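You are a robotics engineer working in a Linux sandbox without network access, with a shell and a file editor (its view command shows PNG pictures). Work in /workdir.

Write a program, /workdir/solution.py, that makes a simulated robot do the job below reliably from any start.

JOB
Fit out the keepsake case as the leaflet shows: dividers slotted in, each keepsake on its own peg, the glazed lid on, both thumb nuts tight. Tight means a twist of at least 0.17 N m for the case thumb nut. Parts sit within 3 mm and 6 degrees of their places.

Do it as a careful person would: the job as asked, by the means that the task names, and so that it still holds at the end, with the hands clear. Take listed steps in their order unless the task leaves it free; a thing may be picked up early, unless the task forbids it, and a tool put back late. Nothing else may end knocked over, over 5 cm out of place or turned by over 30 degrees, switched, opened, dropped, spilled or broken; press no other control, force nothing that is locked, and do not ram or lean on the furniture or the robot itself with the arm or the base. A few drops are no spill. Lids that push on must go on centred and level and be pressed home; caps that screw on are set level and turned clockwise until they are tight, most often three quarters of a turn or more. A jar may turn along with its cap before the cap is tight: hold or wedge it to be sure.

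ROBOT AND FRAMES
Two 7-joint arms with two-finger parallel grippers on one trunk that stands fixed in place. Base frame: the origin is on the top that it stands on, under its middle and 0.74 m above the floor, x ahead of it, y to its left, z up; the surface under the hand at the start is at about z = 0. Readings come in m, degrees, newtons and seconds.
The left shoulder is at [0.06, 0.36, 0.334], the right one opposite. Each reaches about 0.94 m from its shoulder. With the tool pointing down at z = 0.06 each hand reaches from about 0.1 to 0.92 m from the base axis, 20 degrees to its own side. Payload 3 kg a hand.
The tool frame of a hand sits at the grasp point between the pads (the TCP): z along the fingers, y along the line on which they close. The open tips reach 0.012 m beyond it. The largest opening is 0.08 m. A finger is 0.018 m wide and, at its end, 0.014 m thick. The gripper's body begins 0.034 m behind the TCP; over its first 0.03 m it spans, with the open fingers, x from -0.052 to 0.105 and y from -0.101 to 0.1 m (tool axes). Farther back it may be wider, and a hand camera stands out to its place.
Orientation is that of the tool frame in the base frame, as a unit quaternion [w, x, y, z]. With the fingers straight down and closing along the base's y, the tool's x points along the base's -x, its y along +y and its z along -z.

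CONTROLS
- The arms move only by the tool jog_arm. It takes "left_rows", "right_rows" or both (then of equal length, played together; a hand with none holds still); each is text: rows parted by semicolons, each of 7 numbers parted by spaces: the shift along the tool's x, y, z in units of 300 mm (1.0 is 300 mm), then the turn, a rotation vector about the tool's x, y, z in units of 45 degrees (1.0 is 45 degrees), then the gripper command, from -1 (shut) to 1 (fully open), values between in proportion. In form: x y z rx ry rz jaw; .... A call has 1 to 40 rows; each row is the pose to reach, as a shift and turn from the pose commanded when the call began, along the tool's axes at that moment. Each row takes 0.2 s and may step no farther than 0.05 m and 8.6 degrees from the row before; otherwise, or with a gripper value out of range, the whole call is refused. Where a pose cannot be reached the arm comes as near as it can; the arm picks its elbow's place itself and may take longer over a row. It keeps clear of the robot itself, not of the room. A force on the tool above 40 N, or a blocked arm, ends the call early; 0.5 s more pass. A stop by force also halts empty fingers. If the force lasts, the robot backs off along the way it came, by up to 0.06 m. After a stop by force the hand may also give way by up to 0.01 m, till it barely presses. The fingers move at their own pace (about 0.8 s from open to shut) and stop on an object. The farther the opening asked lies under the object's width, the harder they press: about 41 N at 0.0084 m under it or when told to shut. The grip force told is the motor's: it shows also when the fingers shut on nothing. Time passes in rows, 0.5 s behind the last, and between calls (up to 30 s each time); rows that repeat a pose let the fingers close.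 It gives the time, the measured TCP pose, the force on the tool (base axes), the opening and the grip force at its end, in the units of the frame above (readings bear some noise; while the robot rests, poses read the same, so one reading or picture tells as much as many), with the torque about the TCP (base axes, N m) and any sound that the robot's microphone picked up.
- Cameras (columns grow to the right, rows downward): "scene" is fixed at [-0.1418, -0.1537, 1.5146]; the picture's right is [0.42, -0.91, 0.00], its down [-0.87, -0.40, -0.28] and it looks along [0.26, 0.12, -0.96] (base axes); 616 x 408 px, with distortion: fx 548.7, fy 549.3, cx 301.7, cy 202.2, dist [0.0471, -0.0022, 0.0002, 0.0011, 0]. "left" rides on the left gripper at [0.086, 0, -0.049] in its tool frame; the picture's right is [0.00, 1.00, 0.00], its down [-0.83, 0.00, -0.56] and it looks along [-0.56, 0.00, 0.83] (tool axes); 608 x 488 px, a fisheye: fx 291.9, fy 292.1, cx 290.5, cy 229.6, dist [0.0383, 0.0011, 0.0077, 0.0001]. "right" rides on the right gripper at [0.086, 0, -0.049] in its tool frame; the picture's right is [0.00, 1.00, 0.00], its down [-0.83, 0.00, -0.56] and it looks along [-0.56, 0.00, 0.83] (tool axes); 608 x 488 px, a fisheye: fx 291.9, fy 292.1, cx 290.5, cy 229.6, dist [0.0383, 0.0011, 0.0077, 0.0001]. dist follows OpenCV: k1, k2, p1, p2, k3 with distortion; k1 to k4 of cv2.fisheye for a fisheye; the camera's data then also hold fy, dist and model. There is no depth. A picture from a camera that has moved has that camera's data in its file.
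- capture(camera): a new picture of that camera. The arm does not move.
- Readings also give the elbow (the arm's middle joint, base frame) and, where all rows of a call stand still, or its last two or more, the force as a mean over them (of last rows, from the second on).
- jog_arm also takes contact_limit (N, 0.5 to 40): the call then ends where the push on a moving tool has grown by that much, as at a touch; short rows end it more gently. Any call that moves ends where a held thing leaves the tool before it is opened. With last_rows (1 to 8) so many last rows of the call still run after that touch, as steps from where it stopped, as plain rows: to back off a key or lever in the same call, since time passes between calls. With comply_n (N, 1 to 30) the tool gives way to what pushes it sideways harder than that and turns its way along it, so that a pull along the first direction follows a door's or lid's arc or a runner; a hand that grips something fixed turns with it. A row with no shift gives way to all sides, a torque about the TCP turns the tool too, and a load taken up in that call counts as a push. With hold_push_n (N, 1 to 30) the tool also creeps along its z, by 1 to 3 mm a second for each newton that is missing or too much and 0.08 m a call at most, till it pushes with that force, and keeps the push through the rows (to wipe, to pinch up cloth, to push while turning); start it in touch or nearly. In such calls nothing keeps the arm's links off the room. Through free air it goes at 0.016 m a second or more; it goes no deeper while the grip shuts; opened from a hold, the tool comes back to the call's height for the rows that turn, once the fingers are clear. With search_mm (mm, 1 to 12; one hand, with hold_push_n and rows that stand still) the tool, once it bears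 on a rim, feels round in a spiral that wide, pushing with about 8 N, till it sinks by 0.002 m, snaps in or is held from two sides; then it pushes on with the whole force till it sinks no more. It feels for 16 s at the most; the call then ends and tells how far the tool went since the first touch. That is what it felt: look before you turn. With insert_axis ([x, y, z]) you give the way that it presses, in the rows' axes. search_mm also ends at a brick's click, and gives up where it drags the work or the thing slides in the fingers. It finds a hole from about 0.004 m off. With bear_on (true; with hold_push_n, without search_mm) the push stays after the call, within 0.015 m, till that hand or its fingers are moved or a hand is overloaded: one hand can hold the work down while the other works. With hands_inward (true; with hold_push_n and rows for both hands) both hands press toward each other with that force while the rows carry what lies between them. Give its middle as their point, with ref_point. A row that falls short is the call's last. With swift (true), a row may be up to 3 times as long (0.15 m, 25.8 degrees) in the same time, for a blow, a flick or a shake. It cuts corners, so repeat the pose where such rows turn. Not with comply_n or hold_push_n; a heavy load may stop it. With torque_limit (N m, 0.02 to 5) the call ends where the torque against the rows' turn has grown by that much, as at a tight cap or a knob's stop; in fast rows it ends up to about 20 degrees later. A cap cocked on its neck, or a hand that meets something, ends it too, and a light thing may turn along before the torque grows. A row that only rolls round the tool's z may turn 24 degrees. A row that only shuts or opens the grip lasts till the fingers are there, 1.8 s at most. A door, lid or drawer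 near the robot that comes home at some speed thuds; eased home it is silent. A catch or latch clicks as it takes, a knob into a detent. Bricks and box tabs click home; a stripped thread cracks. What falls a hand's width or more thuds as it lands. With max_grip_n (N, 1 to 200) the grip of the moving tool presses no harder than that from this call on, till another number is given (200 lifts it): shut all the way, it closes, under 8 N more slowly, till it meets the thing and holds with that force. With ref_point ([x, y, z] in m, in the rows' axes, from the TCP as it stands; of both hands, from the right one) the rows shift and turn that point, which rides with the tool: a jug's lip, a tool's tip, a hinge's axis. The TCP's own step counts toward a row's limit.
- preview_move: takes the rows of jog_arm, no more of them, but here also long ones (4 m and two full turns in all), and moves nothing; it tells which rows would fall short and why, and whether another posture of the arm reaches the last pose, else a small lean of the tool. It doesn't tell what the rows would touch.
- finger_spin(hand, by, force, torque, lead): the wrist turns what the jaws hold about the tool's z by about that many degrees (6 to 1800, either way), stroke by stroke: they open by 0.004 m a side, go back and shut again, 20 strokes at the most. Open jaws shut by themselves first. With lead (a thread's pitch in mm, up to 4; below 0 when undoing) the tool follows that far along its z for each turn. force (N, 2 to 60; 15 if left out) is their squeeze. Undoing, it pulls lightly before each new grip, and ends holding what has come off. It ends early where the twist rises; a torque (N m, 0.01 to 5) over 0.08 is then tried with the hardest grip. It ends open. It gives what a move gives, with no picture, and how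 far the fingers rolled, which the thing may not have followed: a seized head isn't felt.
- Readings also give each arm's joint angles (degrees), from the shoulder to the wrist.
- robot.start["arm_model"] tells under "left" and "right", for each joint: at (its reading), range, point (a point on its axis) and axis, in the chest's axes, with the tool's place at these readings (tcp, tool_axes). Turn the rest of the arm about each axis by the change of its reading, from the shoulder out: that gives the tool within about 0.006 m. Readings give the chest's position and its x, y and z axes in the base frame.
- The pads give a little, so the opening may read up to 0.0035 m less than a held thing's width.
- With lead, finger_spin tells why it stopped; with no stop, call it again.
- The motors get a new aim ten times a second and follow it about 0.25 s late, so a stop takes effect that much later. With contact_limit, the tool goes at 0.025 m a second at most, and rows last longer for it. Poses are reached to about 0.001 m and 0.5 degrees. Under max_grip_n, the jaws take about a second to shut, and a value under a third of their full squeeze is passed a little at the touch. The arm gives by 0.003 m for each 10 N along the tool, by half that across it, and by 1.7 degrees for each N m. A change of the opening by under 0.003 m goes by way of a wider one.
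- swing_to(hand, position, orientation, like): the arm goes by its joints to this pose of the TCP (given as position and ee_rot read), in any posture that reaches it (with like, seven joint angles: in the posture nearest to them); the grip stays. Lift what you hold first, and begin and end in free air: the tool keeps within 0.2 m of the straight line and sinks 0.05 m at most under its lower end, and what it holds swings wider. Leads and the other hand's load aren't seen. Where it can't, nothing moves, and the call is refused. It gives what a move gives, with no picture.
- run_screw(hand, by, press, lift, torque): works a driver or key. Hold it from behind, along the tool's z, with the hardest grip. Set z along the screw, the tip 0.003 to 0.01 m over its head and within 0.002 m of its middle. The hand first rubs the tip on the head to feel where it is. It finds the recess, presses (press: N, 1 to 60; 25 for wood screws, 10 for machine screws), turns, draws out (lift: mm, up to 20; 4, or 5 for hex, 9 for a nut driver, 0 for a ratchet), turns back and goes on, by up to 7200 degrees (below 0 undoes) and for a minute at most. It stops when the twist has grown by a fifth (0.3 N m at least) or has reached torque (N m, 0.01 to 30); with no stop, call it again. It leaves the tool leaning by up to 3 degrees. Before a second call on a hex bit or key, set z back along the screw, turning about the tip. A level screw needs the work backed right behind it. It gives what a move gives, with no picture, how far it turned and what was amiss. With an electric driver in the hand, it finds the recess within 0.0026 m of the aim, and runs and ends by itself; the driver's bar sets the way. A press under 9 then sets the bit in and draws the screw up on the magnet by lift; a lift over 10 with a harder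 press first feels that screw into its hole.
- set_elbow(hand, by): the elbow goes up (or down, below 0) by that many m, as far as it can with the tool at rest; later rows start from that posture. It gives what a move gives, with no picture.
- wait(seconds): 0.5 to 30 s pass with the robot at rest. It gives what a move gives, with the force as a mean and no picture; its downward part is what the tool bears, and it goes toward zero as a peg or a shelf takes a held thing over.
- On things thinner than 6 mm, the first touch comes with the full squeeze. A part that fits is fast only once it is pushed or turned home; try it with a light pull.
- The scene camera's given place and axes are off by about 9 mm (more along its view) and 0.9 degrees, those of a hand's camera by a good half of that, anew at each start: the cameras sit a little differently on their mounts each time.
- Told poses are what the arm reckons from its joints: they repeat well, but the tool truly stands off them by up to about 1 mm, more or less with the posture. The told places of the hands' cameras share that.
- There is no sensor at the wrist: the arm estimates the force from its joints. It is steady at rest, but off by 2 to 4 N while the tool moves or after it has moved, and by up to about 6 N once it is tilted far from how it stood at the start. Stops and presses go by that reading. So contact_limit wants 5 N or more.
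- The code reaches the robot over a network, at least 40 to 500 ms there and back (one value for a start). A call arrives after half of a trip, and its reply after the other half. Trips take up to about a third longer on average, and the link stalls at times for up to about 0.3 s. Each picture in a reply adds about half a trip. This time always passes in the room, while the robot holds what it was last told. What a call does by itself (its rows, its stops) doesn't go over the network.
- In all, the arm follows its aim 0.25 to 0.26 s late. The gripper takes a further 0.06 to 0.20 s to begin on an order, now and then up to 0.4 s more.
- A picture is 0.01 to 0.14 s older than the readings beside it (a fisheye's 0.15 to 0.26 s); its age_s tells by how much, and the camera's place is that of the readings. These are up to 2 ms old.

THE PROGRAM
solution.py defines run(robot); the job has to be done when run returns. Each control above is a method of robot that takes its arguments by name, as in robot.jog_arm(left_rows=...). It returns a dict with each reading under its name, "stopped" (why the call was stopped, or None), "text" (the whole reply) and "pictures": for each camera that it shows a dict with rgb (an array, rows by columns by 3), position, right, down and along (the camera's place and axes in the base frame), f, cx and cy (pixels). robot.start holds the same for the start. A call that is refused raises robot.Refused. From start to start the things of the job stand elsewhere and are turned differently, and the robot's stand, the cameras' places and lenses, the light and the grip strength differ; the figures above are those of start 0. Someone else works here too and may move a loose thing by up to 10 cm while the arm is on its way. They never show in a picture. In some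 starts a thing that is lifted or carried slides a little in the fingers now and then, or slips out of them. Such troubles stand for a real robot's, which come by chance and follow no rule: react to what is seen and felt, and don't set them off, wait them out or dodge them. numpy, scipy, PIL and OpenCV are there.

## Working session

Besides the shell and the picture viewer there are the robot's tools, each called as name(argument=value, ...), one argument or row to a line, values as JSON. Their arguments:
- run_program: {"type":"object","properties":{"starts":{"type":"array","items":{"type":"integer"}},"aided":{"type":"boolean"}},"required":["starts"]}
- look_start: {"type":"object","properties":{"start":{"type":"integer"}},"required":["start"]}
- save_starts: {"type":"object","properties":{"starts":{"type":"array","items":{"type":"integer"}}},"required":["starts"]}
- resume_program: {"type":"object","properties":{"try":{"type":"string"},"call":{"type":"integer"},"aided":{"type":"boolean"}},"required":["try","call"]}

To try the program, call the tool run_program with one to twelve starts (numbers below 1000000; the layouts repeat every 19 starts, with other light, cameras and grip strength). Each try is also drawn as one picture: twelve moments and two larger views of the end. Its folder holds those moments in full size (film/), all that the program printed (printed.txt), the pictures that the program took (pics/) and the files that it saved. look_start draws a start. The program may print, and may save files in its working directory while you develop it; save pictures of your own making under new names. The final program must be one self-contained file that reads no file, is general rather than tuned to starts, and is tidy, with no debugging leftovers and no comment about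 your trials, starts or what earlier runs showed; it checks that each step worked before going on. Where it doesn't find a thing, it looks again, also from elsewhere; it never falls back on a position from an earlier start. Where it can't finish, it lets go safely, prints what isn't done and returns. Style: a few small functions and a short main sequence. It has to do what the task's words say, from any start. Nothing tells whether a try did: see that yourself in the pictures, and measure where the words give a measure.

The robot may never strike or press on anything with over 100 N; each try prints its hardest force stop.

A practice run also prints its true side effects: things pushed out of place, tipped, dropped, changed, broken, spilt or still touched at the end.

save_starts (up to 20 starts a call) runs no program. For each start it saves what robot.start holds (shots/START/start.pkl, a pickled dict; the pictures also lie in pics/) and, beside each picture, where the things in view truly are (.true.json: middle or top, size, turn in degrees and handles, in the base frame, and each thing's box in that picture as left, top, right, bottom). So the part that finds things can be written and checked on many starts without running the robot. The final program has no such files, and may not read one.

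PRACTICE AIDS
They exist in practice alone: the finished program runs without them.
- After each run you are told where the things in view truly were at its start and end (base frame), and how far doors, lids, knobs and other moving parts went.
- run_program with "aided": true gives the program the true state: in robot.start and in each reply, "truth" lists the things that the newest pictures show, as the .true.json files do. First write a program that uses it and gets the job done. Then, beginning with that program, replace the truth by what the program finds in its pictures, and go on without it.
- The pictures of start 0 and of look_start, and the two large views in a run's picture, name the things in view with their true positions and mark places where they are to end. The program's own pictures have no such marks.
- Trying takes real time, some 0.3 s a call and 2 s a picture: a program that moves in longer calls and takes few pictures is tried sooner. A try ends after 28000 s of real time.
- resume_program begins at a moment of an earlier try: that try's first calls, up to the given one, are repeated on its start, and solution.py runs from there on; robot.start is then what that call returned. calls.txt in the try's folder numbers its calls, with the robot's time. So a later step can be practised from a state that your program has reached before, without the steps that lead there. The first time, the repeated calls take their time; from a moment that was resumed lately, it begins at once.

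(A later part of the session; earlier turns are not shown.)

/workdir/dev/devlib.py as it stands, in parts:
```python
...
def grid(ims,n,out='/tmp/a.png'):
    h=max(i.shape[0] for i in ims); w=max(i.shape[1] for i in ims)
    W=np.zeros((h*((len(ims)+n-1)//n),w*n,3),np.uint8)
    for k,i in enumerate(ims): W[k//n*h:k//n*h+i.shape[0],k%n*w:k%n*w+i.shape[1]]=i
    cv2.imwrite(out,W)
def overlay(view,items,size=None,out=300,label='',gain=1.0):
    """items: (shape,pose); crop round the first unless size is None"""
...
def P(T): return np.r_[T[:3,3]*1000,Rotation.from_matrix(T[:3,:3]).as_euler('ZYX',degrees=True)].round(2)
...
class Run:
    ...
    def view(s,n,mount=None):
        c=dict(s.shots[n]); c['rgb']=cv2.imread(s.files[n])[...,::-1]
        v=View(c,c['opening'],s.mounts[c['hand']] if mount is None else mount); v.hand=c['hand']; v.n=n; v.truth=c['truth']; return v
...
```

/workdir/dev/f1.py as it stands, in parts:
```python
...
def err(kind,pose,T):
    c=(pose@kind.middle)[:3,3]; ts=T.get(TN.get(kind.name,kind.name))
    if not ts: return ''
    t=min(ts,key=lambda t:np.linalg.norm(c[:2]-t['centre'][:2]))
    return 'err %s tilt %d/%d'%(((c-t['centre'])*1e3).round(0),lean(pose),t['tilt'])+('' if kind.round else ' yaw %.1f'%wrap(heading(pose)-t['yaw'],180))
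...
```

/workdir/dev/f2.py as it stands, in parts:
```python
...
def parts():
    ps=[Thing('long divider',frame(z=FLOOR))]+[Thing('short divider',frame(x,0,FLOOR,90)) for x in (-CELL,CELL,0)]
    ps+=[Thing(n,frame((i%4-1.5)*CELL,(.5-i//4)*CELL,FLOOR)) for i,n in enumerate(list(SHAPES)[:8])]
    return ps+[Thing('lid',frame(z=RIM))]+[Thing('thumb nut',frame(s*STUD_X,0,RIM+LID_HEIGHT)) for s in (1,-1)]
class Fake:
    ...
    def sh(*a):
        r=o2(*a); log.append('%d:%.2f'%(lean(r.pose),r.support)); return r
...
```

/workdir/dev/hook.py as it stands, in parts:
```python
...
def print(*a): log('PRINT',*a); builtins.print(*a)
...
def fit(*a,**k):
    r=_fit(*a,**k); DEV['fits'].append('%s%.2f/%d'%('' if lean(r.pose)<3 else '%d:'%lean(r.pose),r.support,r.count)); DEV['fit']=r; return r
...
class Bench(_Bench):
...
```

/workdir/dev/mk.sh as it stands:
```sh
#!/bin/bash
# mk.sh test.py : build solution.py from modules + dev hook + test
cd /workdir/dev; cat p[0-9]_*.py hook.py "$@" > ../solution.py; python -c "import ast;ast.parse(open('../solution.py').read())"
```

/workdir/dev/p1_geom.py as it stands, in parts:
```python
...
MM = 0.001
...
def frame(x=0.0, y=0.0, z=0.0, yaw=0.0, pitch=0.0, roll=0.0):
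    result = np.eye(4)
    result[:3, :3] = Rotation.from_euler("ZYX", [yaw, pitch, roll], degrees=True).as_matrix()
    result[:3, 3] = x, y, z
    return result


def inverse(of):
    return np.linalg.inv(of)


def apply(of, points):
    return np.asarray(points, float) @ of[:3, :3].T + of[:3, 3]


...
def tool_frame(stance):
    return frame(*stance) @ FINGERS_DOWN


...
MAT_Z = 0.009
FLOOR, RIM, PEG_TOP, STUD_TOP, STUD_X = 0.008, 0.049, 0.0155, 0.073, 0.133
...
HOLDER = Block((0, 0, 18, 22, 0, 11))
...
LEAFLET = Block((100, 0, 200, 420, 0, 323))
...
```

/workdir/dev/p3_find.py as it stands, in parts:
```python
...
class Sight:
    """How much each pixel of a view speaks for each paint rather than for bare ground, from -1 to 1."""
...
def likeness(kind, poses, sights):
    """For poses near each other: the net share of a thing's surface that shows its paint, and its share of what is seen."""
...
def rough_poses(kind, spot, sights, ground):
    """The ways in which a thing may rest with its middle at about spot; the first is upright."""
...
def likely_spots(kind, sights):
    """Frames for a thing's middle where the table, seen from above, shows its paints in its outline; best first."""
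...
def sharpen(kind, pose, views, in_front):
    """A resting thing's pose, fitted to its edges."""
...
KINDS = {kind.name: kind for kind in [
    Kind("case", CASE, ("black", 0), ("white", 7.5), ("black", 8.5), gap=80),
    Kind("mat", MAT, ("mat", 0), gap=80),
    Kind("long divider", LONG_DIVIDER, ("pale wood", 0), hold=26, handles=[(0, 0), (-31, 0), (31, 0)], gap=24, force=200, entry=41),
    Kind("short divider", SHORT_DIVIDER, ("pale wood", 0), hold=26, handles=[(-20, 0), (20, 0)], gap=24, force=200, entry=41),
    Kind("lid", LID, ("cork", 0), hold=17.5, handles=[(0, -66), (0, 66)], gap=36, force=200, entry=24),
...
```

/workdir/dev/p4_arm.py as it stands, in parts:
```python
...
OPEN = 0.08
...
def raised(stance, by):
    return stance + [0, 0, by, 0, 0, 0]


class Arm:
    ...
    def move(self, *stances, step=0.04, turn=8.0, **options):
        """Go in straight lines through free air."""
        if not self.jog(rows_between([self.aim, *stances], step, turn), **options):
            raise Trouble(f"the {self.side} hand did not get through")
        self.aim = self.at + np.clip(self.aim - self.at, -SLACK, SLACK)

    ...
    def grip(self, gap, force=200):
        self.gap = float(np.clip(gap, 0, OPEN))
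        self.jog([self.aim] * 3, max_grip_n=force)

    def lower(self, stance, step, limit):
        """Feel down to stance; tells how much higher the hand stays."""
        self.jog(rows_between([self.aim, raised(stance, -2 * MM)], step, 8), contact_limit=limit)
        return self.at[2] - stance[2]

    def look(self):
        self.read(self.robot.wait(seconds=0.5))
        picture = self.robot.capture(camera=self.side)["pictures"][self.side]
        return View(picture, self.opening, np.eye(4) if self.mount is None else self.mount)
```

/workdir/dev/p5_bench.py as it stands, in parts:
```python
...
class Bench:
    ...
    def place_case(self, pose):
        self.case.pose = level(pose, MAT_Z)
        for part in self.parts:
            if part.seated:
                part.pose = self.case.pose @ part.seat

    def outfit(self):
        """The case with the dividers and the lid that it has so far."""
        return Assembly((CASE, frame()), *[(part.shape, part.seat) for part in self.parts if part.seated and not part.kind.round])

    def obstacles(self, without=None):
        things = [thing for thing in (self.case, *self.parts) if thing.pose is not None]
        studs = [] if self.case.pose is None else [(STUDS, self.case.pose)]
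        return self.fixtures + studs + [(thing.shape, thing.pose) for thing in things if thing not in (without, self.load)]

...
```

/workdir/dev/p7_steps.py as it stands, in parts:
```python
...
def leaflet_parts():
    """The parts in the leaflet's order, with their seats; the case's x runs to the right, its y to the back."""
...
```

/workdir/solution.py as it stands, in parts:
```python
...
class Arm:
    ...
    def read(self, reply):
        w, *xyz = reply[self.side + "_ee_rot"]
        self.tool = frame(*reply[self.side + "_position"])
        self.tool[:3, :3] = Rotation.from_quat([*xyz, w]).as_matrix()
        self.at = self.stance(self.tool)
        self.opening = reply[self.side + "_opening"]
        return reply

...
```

View /tmp/a.png

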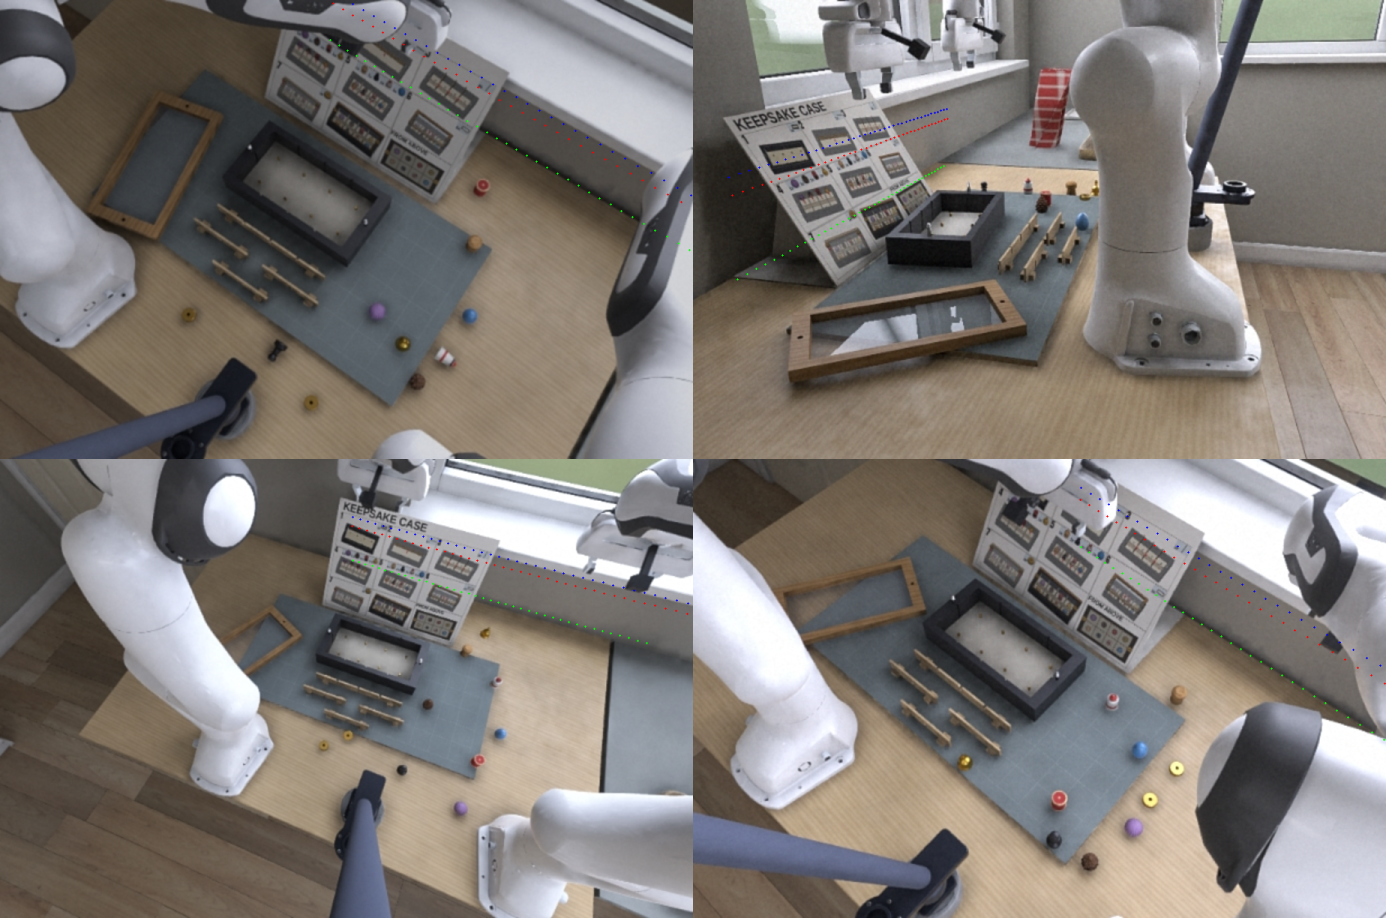

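```bash
cd /workdir/dev; python - <<'E'
from devlib import *
ims=[]
def show(r,n,name,tilt=0):
    v=r.view(n); t=[t for t in v.truth if t['name']==name][0]; k=KINDS[name]
    g=frame(*t['centre'])@inverse(k.middle)
    f=fit(k.shape,g,[v],(2,2,.5),(.1,.1,.01))
    ims.append(overlay(v,[],None) if 0 else overlay(v,[(k.shape,f.pose)],.06,300,'%d %.2f'%(n,f.support),1.6))
r=Run('017_start4')
for n in (312,315,318,333): show(r,n,'pine cone')
for n in (212,215,218): show(r,n,'urchin shell')
r=Run('017_start6')
for n in (638,642,645): show(r,n,'pine cone')
grid(ims,5)
E
```

```text
(no output)
```

View /tmp/a.png

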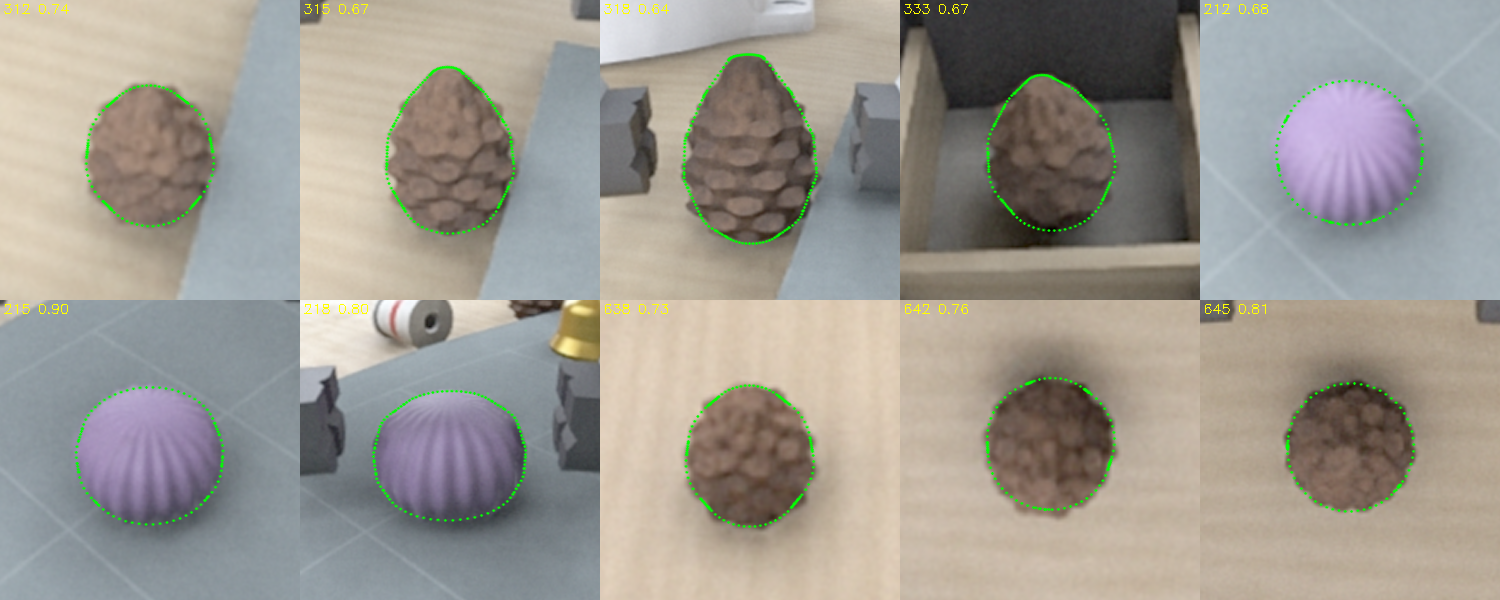

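```bash
cd /workdir/dev; cat > y1.py <<'E'

def main(robot):
    b=Bench(robot,leaflet_parts()); arm=b.arm=b.arms[1]
    arm.mount=frame(3.27e-3,-2.87e-3,-3.75e-3,-0.6,0.37,0.22)
    arm.move(raised(arm.aim,0.05)); arm.gap=OPEN
    arm.move(np.array([.41,.115,.125,0,10,0]))
    for p in b.parts[:4]: p.seated=True
    v=arm.look(); b.place_case(frame(.407,.115,MAT_Z,-90))
    f=fit(b.outfit(),b.case.pose,[v],(3,3,.5),(.1,.1,1)); b.place_case(f.pose); print(P(f.pose),f.support)
    stud=apply(b.case.pose,[STUD_X,0,STUD_TOP])
    arm.grip(0.002)
    for x,y,yaw in [(50,6,-90),(50,-6,-90),(35,6,-90),(65,6,-90),(80,6,-90),(50,16,-90),(-50,6,90),(-54,6,90),(-44,6,90),(-50,16,90),(-50,22,90),(-30,6,90),(6,50,0),(15,50,0),(20,50,0),(25,50,0),(-15,50,0),(-20,50,0),(-25,50,0)]:
        T=tool_frame([0,0,0,yaw]); off=apply(T,[x*MM,y*MM,0])
        s=np.r_[stud[:2]-off[:2],0.056,yaw,0,0]
        if s[1]>stud[1]-0.02: print('skip',x,y); continue
        arm.move(np.r_[arm.aim[:2],0.075,arm.aim[3:]]); arm.move(raised(s,.019)); arm.move(raised(s,-.003))
        left=arm.lower(raised(s,-.026),MM,6)
        print(x,y,'underside %.1f'%((stud[2]-arm.at[2])*1e3),robot.last['right_contact_force'])
    arm.move(raised(arm.aim,0.06))
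E
./mk.sh y1.py; python - <<'E'
from devlib import *
for x,y,yaw in [(50,6,-90),(-50,6,90),(6,50,0)]:
    print(apply(tool_frame([0,0,0,yaw]),[x,y,0]))
E
```

```text
[ 6. 50. -0.]
[-6. 50.  0.]
[-6. 50. -0.]
```

resume_program(
  try="008_start0",
  call=147,
  aided=true,
)

```text
start 0: the program ran to its end; ended at 198 s after 8 calls; force stops 1, the hardest at 40 N; side effects: kc case is still touched; picture: runs/018_start0/film.png
truly, at the start (base frame, m): keepsake case middle [0.407, 0.115, 0.046], turned -90.0 degrees; long divider middle [0.289, 0.115, 0.022], turned -90.0 degrees; short divider middle [0.242, 0.195, 0.022], turned -90.0 degrees; short divider middle [0.242, 0.035, 0.022], turned -90.0 degrees; short divider middle [0.197, 0.115, 0.022], turned -90.0 degrees; urchin shell middle [0.271, -0.251, 0.011], turned 7.0 degrees; pine cone middle [0.385, -0.061, 0.028], turned -73.0 degrees; thread reel middle [0.131, 0.072, 0.016], turned 82.0 degrees; table bell middle [0.297, -0.053, 0.027], turned -177.0 degrees; bottle cork middle [0.472, -0.221, 0.027], turned -78.0 degrees; chess pawn middle [0.402, -0.107, 0.028], turned -66.0 degrees; toy lighthouse middle [0.176, -0.193, 0.028], turned -145.0 degrees; painted egg middle [0.115, -0.097, 0.017], turned 172.0 degrees; glazed case lid middle [0.368, 0.452, 0.017], turned -50.0 degrees; case thumb nut middle [0.453, -0.095, 0.014], turned 23.0 degrees; case thumb nut middle [0.4, -0.189, 0.014], turned -60.0 degrees
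truly, at the end (base frame, m): keepsake case middle [0.405, 0.054, 0.045], turned -91.0 degrees; long divider middle [0.405, 0.054, 0.03], turned -91.0 degrees; short divider middle [0.406, 0.116, 0.03], turned 179.0 degrees; short divider middle [0.404, -0.008, 0.03], turned 179.0 degrees; short divider middle [0.405, 0.054, 0.03], turned 179.0 degrees; urchin shell middle [0.271, -0.251, 0.011], turned 7.0 degrees; pine cone middle [0.377, -0.103, 0.028], turned -55.0 degrees; thread reel middle [0.131, 0.072, 0.016], turned 82.0 degrees; table bell middle [0.297, -0.053, 0.027], turned -177.0 degrees; bottle cork middle [0.472, -0.221, 0.027], turned -78.0 degrees; chess pawn middle [0.402, -0.107, 0.028], turned -66.0 degrees; toy lighthouse middle [0.176, -0.193, 0.028], turned -145.0 degrees; painted egg middle [0.115, -0.097, 0.017], turned 172.0 degrees; glazed case lid middle [0.368, 0.452, 0.017], turned -49.0 degrees; case thumb nut middle [0.452, -0.104, 0.014], turned 23.0 degrees; case thumb nut middle [0.4, -0.189, 0.014], turned -60.0 degrees
[406.8, 115.0, 8.7, -90.0, -0.0, -0.1] 0.8907563025210085
Traceback (most recent call last):
  File "solution.py", line 1313, in run
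    try: globals().get('main',_run)(robot)
         ~~~~~~~~~~~~~~~~~~~~~~~~~~^^^^^^^
  File "solution.py", line 1331, in main
    arm.move(np.r_[arm.aim[:2],0.075,arm.aim[3:]]); arm.move(raised(s,.019)); arm.move(raised(s,-.003))
                                                                              ~~~~~~~~^^^^^^^^^^^^^^^^^
  File "solution.py", line 655, in move
    raise Trouble(f"the {self.side} hand did not get through")
<run_path>.Trouble: the right hand did not get through
```

```bash
cd /workdir/dev; python - <<'E'
s=open('y1.py').read()
s=s.replace("arm.move(np.r_[arm.aim[:2],0.075,arm.aim[3:]]); arm.move(raised(s,.019))","arm.move(np.r_[arm.aim[:2],0.11,arm.aim[3:]]); arm.move(raised(s,.054))")
open('y1.py','w').write(s)
E
./mk.sh y1.py; tail -8 ../solution.py
```

```text
    for x,y,yaw in [(50,6,-90),(50,-6,-90),(35,6,-90),(65,6,-90),(80,6,-90),(50,16,-90),(-50,6,90),(-54,6,90),(-44,6,90),(-50,16,90),(-50,22,90),(-30,6,90),(6,50,0),(15,50,0),(20,50,0),(25,50,0),(-15,50,0),(-20,50,0),(-25,50,0)]:
        T=tool_frame([0,0,0,yaw]); off=apply(T,[x*MM,y*MM,0])
        s=np.r_[stud[:2]-off[:2],0.056,yaw,0,0]
        if s[1]>stud[1]-0.02: print('skip',x,y); continue
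        arm.move(np.r_[arm.aim[:2],0.11,arm.aim[3:]]); arm.move(raised(s,.054)); arm.move(raised(s,-.003))
        left=arm.lower(raised(s,-.026),MM,6)
        print(x,y,'underside %.1f'%((stud[2]-arm.at[2])*1e3),robot.last['right_contact_force'])
    arm.move(raised(arm.aim,0.06))
```

resume_program(
  try="008_start0",
  call=147,
  aided=true,
)

```text
start 0: the program ran to its end; ended at 211 s after 16 calls; force stops 1, the hardest at 40 N; side effects: kc cone is still touched; picture: runs/019_start0/film.png
truly, at the start (base frame, m): keepsake case middle [0.407, 0.115, 0.046], turned -90.0 degrees; long divider middle [0.289, 0.115, 0.022], turned -90.0 degrees; short divider middle [0.242, 0.195, 0.022], turned -90.0 degrees; short divider middle [0.242, 0.035, 0.022], turned -90.0 degrees; short divider middle [0.197, 0.115, 0.022], turned -90.0 degrees; urchin shell middle [0.271, -0.251, 0.011], turned 7.0 degrees; pine cone middle [0.385, -0.061, 0.028], turned -73.0 degrees; thread reel middle [0.131, 0.072, 0.016], turned 82.0 degrees; table bell middle [0.297, -0.053, 0.027], turned -177.0 degrees; bottle cork middle [0.472, -0.221, 0.027], turned -78.0 degrees; chess pawn middle [0.402, -0.107, 0.028], turned -66.0 degrees; toy lighthouse middle [0.176, -0.193, 0.028], turned -145.0 degrees; painted egg middle [0.115, -0.097, 0.017], turned 172.0 degrees; glazed case lid middle [0.368, 0.452, 0.017], turned -50.0 degrees; case thumb nut middle [0.453, -0.095, 0.014], turned 23.0 degrees; case thumb nut middle [0.4, -0.189, 0.014], turned -60.0 degrees
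truly, at the end (base frame, m): keepsake case middle [0.407, 0.115, 0.046], turned -90.0 degrees; long divider middle [0.407, 0.115, 0.03], turned -90.0 degrees; short divider middle [0.407, 0.177, 0.03], turned 180.0 degrees; short divider middle [0.408, 0.053, 0.03], turned -180.0 degrees; short divider middle [0.407, 0.115, 0.03], turned -180.0 degrees; urchin shell middle [0.271, -0.251, 0.011], turned 7.0 degrees; pine cone middle [0.385, -0.061, 0.028], turned -73.0 degrees; thread reel middle [0.131, 0.072, 0.016], turned 82.0 degrees; table bell middle [0.297, -0.053, 0.027], turned -177.0 degrees; bottle cork middle [0.472, -0.221, 0.027], turned -78.0 degrees; chess pawn middle [0.402, -0.107, 0.028], turned -66.0 degrees; toy lighthouse middle [0.176, -0.193, 0.028], turned -145.0 degrees; painted egg middle [0.115, -0.097, 0.017], turned 172.0 degrees; glazed case lid middle [0.368, 0.452, 0.017], turned -49.0 degrees; case thumb nut middle [0.453, -0.095, 0.014], turned 23.0 degrees; case thumb nut middle [0.4, -0.189, 0.014], turned -60.0 degrees
[406.7, 115.0, 8.8, -90.0, 0.0, -0.1] 0.907563025210084
50 6 underside 23.8 [-0.2, -0.9, 1.1]
50 -6 underside 53.9 [1.5, -0.4, 0.3]
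Traceback (most recent call last):
  File "solution.py", line 1313, in run
    try: globals().get('main',_run)(robot)
         ~~~~~~~~~~~~~~~~~~~~~~~~~~^^^^^^^
  File "solution.py", line 1331, in main
    arm.move(np.r_[arm.aim[:2],0.11,arm.aim[3:]]); arm.move(raised(s,.054)); arm.move(raised(s,-.003))
                                                                             ~~~~~~~~^^^^^^^^^^^^^^^^^
  File "solution.py", line 655, in move
    raise Trouble(f"the {self.side} hand did not get through")
<run_path>.Trouble: the right hand did not get through
```

```bash
cd /workdir/dev; python - <<'E'
s=open('y1.py').read()
import re
s=re.sub(r"for x,y,yaw in \[.*\]:","for x,y,yaw in [(50,0,-60),(65,0,-60),(80,0,-60),(-50,0,120),(-55,0,120),(-44,0,120),(-50,10,125),(-50,16,130),(-50,22,135),(0,58,25),(15,58,10),(20,58,5),(25,58,0),(-15,58,40),(-20,58,45),(-25,58,50)]:",s)
s=s.replace("if s[1]>stud[1]-0.02:","if s[1]>stud[1]-0.035 or np.hypot(s[0]-.385,s[1]+.061)<.041:")
open('y1.py','w').write(s)
E
./mk.sh y1.py; python - <<'E'
from devlib import *
for x,y,yaw in [(50,0,-60),(65,0,-60),(80,0,-60),(-50,0,120),(-55,0,120),(-44,0,120),(-50,10,125),(-50,16,130),(-50,22,135),(0,58,25),(15,58,10),(20,58,5),(25,58,0),(-15,58,40),(-20,58,45),(-25,58,50)]:
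    print(x,y,(np.array([407,-18,0])-apply(tool_frame([0,0,0,yaw]),[x,y,0])).round())
E
```

```text
50 0 [432. -61.   0.]
65 0 [440. -74.   0.]
80 0 [447. -87.   0.]
-50 0 [432. -61.  -0.]
-55 0 [434. -66.  -0.]
-44 0 [429. -56.  -0.]
-50 10 [444. -53.  -0.]
-50 16 [451. -46.  -0.]
-50 22 [458. -38.  -0.]
0 58 [432. -71.   0.]
15 58 [432. -73.   0.]
20 58 [432. -74.   0.]
25 58 [432. -76.   0.]
-15 58 [433. -72.  -0.]
-20 58 [434. -73.  -0.]
-25 58 [435. -74.  -0.]
```

```bash
cd /workdir/dev; sed -i 's/(-50,10,125),(-50,16,130),(-50,22,135)/(-50,10,110),(-50,16,103),(-50,22,96)/' y1.py; ./mk.sh y1.py
```

```text
(no output)
```

resume_program(
  try="008_start0",
  call=147,
  aided=true,
)

```text
start 0: the program ran to its end; ended at 322 s after 70 calls; force stops 0; side effects: none; picture: runs/020_start0/film.png
truly, at the start (base frame, m): keepsake case middle [0.407, 0.115, 0.046], turned -90.0 degrees; long divider middle [0.289, 0.115, 0.022], turned -90.0 degrees; short divider middle [0.242, 0.195, 0.022], turned -90.0 degrees; short divider middle [0.242, 0.035, 0.022], turned -90.0 degrees; short divider middle [0.197, 0.115, 0.022], turned -90.0 degrees; urchin shell middle [0.271, -0.251, 0.011], turned 7.0 degrees; pine cone middle [0.385, -0.061, 0.028], turned -73.0 degrees; thread reel middle [0.131, 0.072, 0.016], turned 82.0 degrees; table bell middle [0.297, -0.053, 0.027], turned -177.0 degrees; bottle cork middle [0.472, -0.221, 0.027], turned -78.0 degrees; chess pawn middle [0.402, -0.107, 0.028], turned -66.0 degrees; toy lighthouse middle [0.176, -0.193, 0.028], turned -145.0 degrees; painted egg middle [0.115, -0.097, 0.017], turned 172.0 degrees; glazed case lid middle [0.368, 0.452, 0.017], turned -50.0 degrees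; case thumb nut middle [0.453, -0.095, 0.014], turned 23.0 degrees; case thumb nut middle [0.4, -0.189, 0.014], turned -60.0 degrees
truly, at the end (base frame, m): keepsake case middle [0.406, 0.115, 0.046], turned -90.0 degrees; long divider middle [0.406, 0.115, 0.03], turned -90.0 degrees; short divider middle [0.407, 0.177, 0.03], turned 179.0 degrees; short divider middle [0.406, 0.053, 0.03], turned 180.0 degrees; short divider middle [0.407, 0.115, 0.03], turned 180.0 degrees; urchin shell middle [0.271, -0.251, 0.011], turned 7.0 degrees; pine cone middle [0.385, -0.061, 0.028], turned -72.0 degrees; thread reel middle [0.131, 0.072, 0.016], turned 82.0 degrees; table bell middle [0.297, -0.053, 0.027], turned -177.0 degrees; bottle cork middle [0.472, -0.221, 0.027], turned -78.0 degrees; chess pawn middle [0.402, -0.107, 0.028], turned -66.0 degrees; toy lighthouse middle [0.176, -0.193, 0.028], turned -145.0 degrees; painted egg middle [0.115, -0.097, 0.017], turned 172.0 degrees; glazed case lid middle [0.368, 0.452, 0.017], turned -49.0 degrees; case thumb nut middle [0.453, -0.095, 0.014], turned 23.0 degrees; case thumb nut middle [0.4, -0.189, 0.014], turned -60.0 degrees
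[406.7, 114.9, 8.8, -90.0, -0.0, -0.1] 0.9159663865546218
50 0 underside 53.6 [0.5, 1.2, 1.2]
65 0 underside 54.4 [-0.9, -0.3, -0.1]
80 0 underside 50.9 [0.1, -0.7, 0.6]
-50 0 underside 45.2 [-0.8, 0.3, 1.0]
-55 0 underside 53.4 [-0.5, -0.5, 0.4]
-44 0 underside 45.5 [0.5, -0.8, 0.8]
-50 10 underside 45.1 [-0.5, -0.8, 1.3]
-50 16 underside 45.0 [-1.6, -0.7, -0.2]
-50 22 underside 54.3 [0.1, 0.1, 0.9]
0 58 underside 34.2 [-0.1, -0.2, 0.6]
15 58 underside 34.3 [-0.9, 0.0, 1.2]
20 58 underside 47.3 [1.2, -1.0, -0.5]
25 58 underside 54.5 [0.1, -1.0, 0.1]
-15 58 underside 34.4 [-0.2, -1.6, 1.2]
-20 58 underside 35.9 [-0.8, 0.1, -0.5]
-25 58 underside 51.0 [-0.1, 0.7, 0.8]
```

```bash
cd /workdir/dev; cat > g1.py <<'E'
from devlib import *
from f1 import *
E
sed -n 1,30p f1.py; cat f2.py
```

```text
from devlib import *
TN={'case':'keepsake case','lid':'glazed case lid','thumb nut':'case thumb nut'}
def err(kind,pose,T):
    c=(pose@kind.middle)[:3,3]; ts=T.get(TN.get(kind.name,kind.name))
    if not ts: return ''
    t=min(ts,key=lambda t:np.linalg.norm(c[:2]-t['centre'][:2]))
    return 'err %s tilt %d/%d'%(((c-t['centre'])*1e3).round(0),lean(pose),t['tilt'])+('' if kind.round else ' yaw %.1f'%wrap(heading(pose)-t['yaw'],180))
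if __name__=='__main__':
  for run in sys.argv[1:]:
    s,T=load(f'../runs/{run}/shots.pkl'); views=[]
    for h in 'rl':
        t0=time.time(); sg=[Sight(View(s[h+'s%d'%i],.08,np.eye(4))) for i in range(3)]; t1=time.time()
        f=find(KINDS['case'],sg,lambda p:MAT_Z); print(h,'case',f[:2],err(KINDS['case'],f.pose,T),t1-t0,time.time()-t1)
        m,c=fit_mount([View(s[h+'c%d'%i],.08,np.eye(4)) for i in range(4)],level(f.pose,MAT_Z)); print(P(m),P(c.pose),c[1:])
        views+=[View(s[h+'s%d'%i],.08,m) for i in range(3)]
    known=[(CASE,c.pose),(MAST,frame()),(ARM_BASE,frame(.06,.36)),(ARM_BASE,frame(.06,-.36))]
    sg=[Sight(v,known) for v in views]
    t0=time.time(); f=find(KINDS['mat'],sg,lambda p:0); print('mat',f[:2],P(f.pose),np.array(T['long divider'][0]['centre'][:2])+[.058,0],time.time()-t0)
    m=fit(MAT,level(f.pose,0),views,(8,8,.1),(.01,.01,2),(12,4,1),known); print(P(m.pose),m[1:]); mat=m.pose
    ground=lambda p: MAT_Z*np.all(np.abs(apply(inverse(mat),p)[...,:2])<MAT.halves[0,:2],axis=-1)
    for x in sg: x.cover(LEAFLET,frame(mat[0,3]+.1855,mat[1,3],.005,0,30))
    for n in ['lid','long divider']+['short divider']*3+list(SHAPES)+['thumb nut']:
        t0=time.time(); k=KINDS[n]; f=find(k,sg,ground); print('%-15s gain %.3f share %.2f'%(n,*f[:2]),err(k,f.pose,T),'%.1fs'%(time.time()-t0))
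        for x in sg: x.cover(k.shape,f.pose)
    for n in ['short divider']+list(SHAPES):
        f=find(KINDS[n],sg,ground); print('  ghost',n,'%.3f %.2f'%f[:2],end='')
    print()
    grid([np.uint8(x.view.image*(.4+.6*x.open[...,None]))[::-1,::-1,::-1] for x in sg],3)
from f1 import *
def parts():
    ps=[Thing('long divider',frame(z=FLOOR))]+[Thing('short divider',frame(x,0,FLOOR,90)) for x in (-CELL,CELL,0)]
    ps+=[Thing(n,frame((i%4-1.5)*CELL,(.5-i//4)*CELL,FLOOR)) for i,n in enumerate(list(SHAPES)[:8])]
    return ps+[Thing('lid',frame(z=RIM))]+[Thing('thumb nut',frame(s*STUD_X,0,RIM+LID_HEIGHT)) for s in (1,-1)]
class Fake:
    start=pickle.load(open('../shots/0/start.pkl','rb'))
def spy():
    g=sys.modules['devlib'].__dict__; o1,o2=g['rough_poses'],g['sharpen']; log=[]
    def fn(*a):
        r=o1(*a); log.append('['+','.join('%.0f'%(1e3*x.gain) for x in r)+']'); return r
    def sh(*a):
        r=o2(*a); log.append('%d:%.2f'%(lean(r.pose),r.support)); return r
    g['rough_poses'],g['sharpen']=fn,sh; o3=g['search']
    def se(b,t,s):
        del log[:]; t0=time.time(); o3(b,t,s); print('%-15s'%t.name,'NONE' if t.pose is None else err(t.kind,t.pose,TT[0]),' '.join(log),'%.1fs'%(time.time()-t0))
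    g['search']=se
TT=[None]
if __name__=='__main__':
  spy()
  for run in sys.argv[1:]:
    s,T=load(f'../runs/{run}/shots.pkl'); views=[]; TT[0]=T; b=Bench(Fake,parts())
    for h in 'lr':
        m,c=fit_mount([View(s[h+'c%d'%i],.08,np.eye(4)) for i in range(4)],true_pose(T['keepsake case'][0])); b.place_case(c)
        views+=[View(s[h+'s%d'%i],.08,m) for i in range(3)]
    make_out(b,views); print('mat',P(b.mat))
```

```bash
cd /workdir/dev; cat > g1.py <<'E'
from devlib import *
from f2 import Fake
from f1 import err
def bench_at(r,k=0):
    st=r.states[k]; b=Bench(Fake,leaflet_parts()); b.mat=st['mat']; b.case.pose=st['case']
    for (n,p) in st['fix']: b.fixtures.append((LEAFLET if n=='leaflet' else HOLDER,p))
    for p,(pose,seated) in zip(b.parts,st['parts']): p.pose,p.seated=pose,seated
    return b
def truths(views):
    T={}
    for v in views:
        for t in v.truth or []: T.setdefault(t['name'],[]); (t not in T[t['name']]) and T[t['name']].append(t)
    return T
if __name__=='__main__':
  for name in ('017_start0','017_start4','017_start6'):
    r=Run(name); b=bench_at(r); b.fixtures=b.fixtures[:4]
    views=[r.view(n) for n in (8,12,16,33,37,41)]; T=truths(views)
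    for p in b.parts: p.pose=None
    sights=[Sight(v,b.obstacles(),b.mat) for v in views]
    for kn in ('long divider','short divider'):
      k=KINDS[kn]
      for spot in itertools.islice(likely_spots(k,sights),5):
        rough=rough_poses(k,spot,sights,b.ground)[0]; sh=sharpen(k,rough.pose,views,b.obstacles())
        g,s=likeness(k,sh.pose[None],sights)
        print(name,kn,P(spot)[[0,1,3]],'rough %.3f %.2f'%rough[:2],err(k,rough.pose,T),'| sharp %.2f gain %.3f %.2f'%(sh.support,g[0],s[0]),err(k,sh.pose,T))
E
python g1.py
```

```text
017_start0 long divider [292. 116. -90.] rough 0.108 0.75 err [-0.  3.  0.] tilt 0/0 yaw -0.3 | sharp 0.67 gain 0.104 0.72 err [ 0. -0.  1.] tilt 2/0 yaw -0.2
017_start0 long divider [244. 108. -90.] rough 0.098 0.62 err [-47. -10.   0.] tilt 1/0 yaw -0.3 | sharp 0.69 gain 0.091 0.60 err [-47. -15.   1.] tilt 0/0 yaw -0.3
017_start0 long divider [240. -12. -93.] rough 0.010 0.07 err [ -47. -135.    0.] tilt 0/0 yaw -0.5 | sharp 0.55 gain 0.006 0.04 err [ -47. -140.    1.] tilt 0/0 yaw 0.5
017_start0 long divider [248. 240. -93.] rough 0.034 0.23 err [-46.  98.   1.] tilt 0/0 yaw -1.3 | sharp 0.51 gain 0.034 0.23 err [-46.  97.   2.] tilt 1/0 yaw -0.6
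017_start0 long divider [204. 160. -93.] rough 0.028 0.16 err [-92.  20.   1.] tilt 0/0 yaw -0.4 | sharp 0.53 gain 0.028 0.16 err [-92.  22.   1.] tilt 1/0 yaw -0.2
017_start0 short divider [244.  36. -90.] rough 0.138 0.81 err [-0.  2.  0.] tilt 0/0 yaw 0.2 | sharp 0.71 gain 0.132 0.80 err [-1.  1.  1.] tilt 0/0 yaw -0.3
017_start0 short divider [244. 196. -90.] rough 0.130 0.77 err [1. 1. 1.] tilt 0/0 yaw -0.8 | sharp 0.73 gain 0.125 0.77 err [-1.  1. -0.] tilt 1/0 yaw 0.1
017_start0 short divider [292. 172. -90.] rough 0.123 0.76 err [ 47. -35.   0.] tilt 0/0 yaw -0.4 | sharp 0.61 gain 0.119 0.74 err [ 47. -41.   2.] tilt 0/0 yaw -0.4
017_start0 short divider [200. 116. -90.] rough 0.177 0.89 err [0. 1. 0.] tilt 0/0 yaw -0.3 | sharp 0.75 gain 0.172 0.89 err [-1.  0. -0.] tilt 0/0 yaw -0.1
017_start0 short divider [288.  60. -93.] rough 0.125 0.76 err [47. 37.  0.] tilt 1/0 yaw 0.3 | sharp 0.60 gain 0.118 0.72 err [46. 35.  2.] tilt 0/0 yaw -0.4
017_start4 long divider [284. 116. -90.] rough 0.113 0.78 err [1. 1. 0.] tilt 1/0 yaw -0.3 | sharp 0.74 gain 0.110 0.76 err [ 1. -1. -0.] tilt 2/0 yaw -0.1
017_start4 long divider [240. 112. -90.] rough 0.106 0.65 err [-46.  -5.   0.] tilt 1/0 yaw -0.3 | sharp 0.66 gain 0.100 0.66 err [-47.  -6.  -1.] tilt 1/0 yaw -0.1
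017_start4 long divider [284. 208. -90.] rough 0.066 0.47 err [ 1. 79.  0.] tilt 1/0 yaw -0.2 | sharp 0.52 gain 0.063 0.45 err [ 1. 78.  2.] tilt 0/0 yaw -0.1
017_start4 long divider [236. 232. -87.] rough 0.060 0.40 err [-45.  96.   1.] tilt 0/0 yaw -0.8 | sharp 0.56 gain 0.070 0.48 err [-46.  89.   1.] tilt 1/0 yaw -0.3
017_start4 long divider [236.  -8. -93.] rough 0.018 0.12 err [ -46. -104.    1.] tilt 0/0 yaw 0.0 | sharp 0.57 gain 0.015 0.10 err [ -46. -108.   -1.] tilt 0/0 yaw 0.6
017_start4 short divider [240. 196. -90.] rough 0.141 0.82 err [ 1. -1.  0.] tilt 1/0 yaw -0.2 | sharp 0.74 gain 0.135 0.83 err [ 0. -1. -0.] tilt 1/0 yaw 0.1
017_start4 short divider [240.  36. -90.] rough 0.148 0.84 err [-1. -0.  0.] tilt 0/0 yaw -0.1 | sharp 0.76 gain 0.145 0.86 err [-1. -1. -1.] tilt 0/0 yaw 0.0
017_start4 short divider [284. 172. -90.] rough 0.128 0.80 err [ 48. -34.   0.] tilt 1/0 yaw -0.3 | sharp 0.65 gain 0.121 0.76 err [ 48. -35.   2.] tilt 1/0 yaw -0.0
017_start4 short divider [284.  60. -90.] rough 0.129 0.79 err [46. 20.  0.] tilt 0/0 yaw 0.1 | sharp 0.71 gain 0.123 0.75 err [47. 18.  1.] tilt 1/0 yaw 0.1
017_start4 short divider [192. 116. -90.] rough 0.172 0.89 err [ 1. -1.  0.] tilt 0/0 yaw -0.4 | sharp 0.77 gain 0.169 0.90 err [ 0. -1. -0.] tilt 0/0 yaw 0.1
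017_start6 long divider [292. 216. -90.] rough 0.113 0.82 err [ 0. -2.  0.] tilt 0/0 yaw 0.1 | sharp 0.85 gain 0.112 0.82 err [ 1. -1. -1.] tilt 0/0 yaw -0.0
017_start6 long divider [244. 204. -90.] rough 0.104 0.68 err [-46.  -8.   0.] tilt 1/0 yaw -0.3 | sharp 0.79 gain 0.097 0.68 err [-47.  -8.  -2.] tilt 1/0 yaw -0.1
017_start6 long divider [248.  80. -87.] rough 0.005 0.03 err [ -46. -138.    0.] tilt 0/0 yaw 0.2 | sharp 0.59 gain 0.003 0.02 err [ -46. -143.   -1.] tilt 0/0 yaw 0.4
017_start6 long divider [ 328.  492. -174.] rough 0.086 0.32 err [ 43. 270.   1.] tilt 1/0 yaw -84.2 | sharp 0.58 gain 0.082 0.30 err [ 37. 271.   1.] tilt 1/0 yaw -84.6
017_start6 long divider [244. 356. -90.] rough 0.027 0.20 err [-46. 144.   1.] tilt 0/0 yaw -0.6 | sharp 0.61 gain 0.024 0.19 err [-46. 142.  -1.] tilt 1/0 yaw -0.2
017_start6 short divider [244. 292. -90.] rough 0.134 0.84 err [ 0. -2.  0.] tilt 1/0 yaw -0.2 | sharp 0.86 gain 0.128 0.87 err [ 0. -0. -1.] tilt 0/0 yaw 0.1
017_start6 short divider [244. 132. -90.] rough 0.148 0.86 err [ 1. -2.  0.] tilt 0/0 yaw -0.2 | sharp 0.89 gain 0.144 0.88 err [ 0. -1. -1.] tilt 1/0 yaw 0.0
017_start6 short divider [292. 268. -90.] rough 0.128 0.84 err [ 47. -34.   0.] tilt 0/0 yaw 0.2 | sharp 0.72 gain 0.126 0.83 err [ 48. -35.  -1.] tilt 0/0 yaw -0.1
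017_start6 short divider [292. 160. -90.] rough 0.133 0.83 err [47. 31.  0.] tilt 1/0 yaw 0.8 | sharp 0.74 gain 0.130 0.82 err [48. 30. -1.] tilt 1/0 yaw 0.2
017_start6 short divider [200. 212. -90.] rough 0.168 0.87 err [ 1. -1.  0.] tilt 1/0 yaw -0.0 | sharp 0.79 gain 0.168 0.90 err [ 1. -1. -1.] tilt 0/0 yaw 0.1
```

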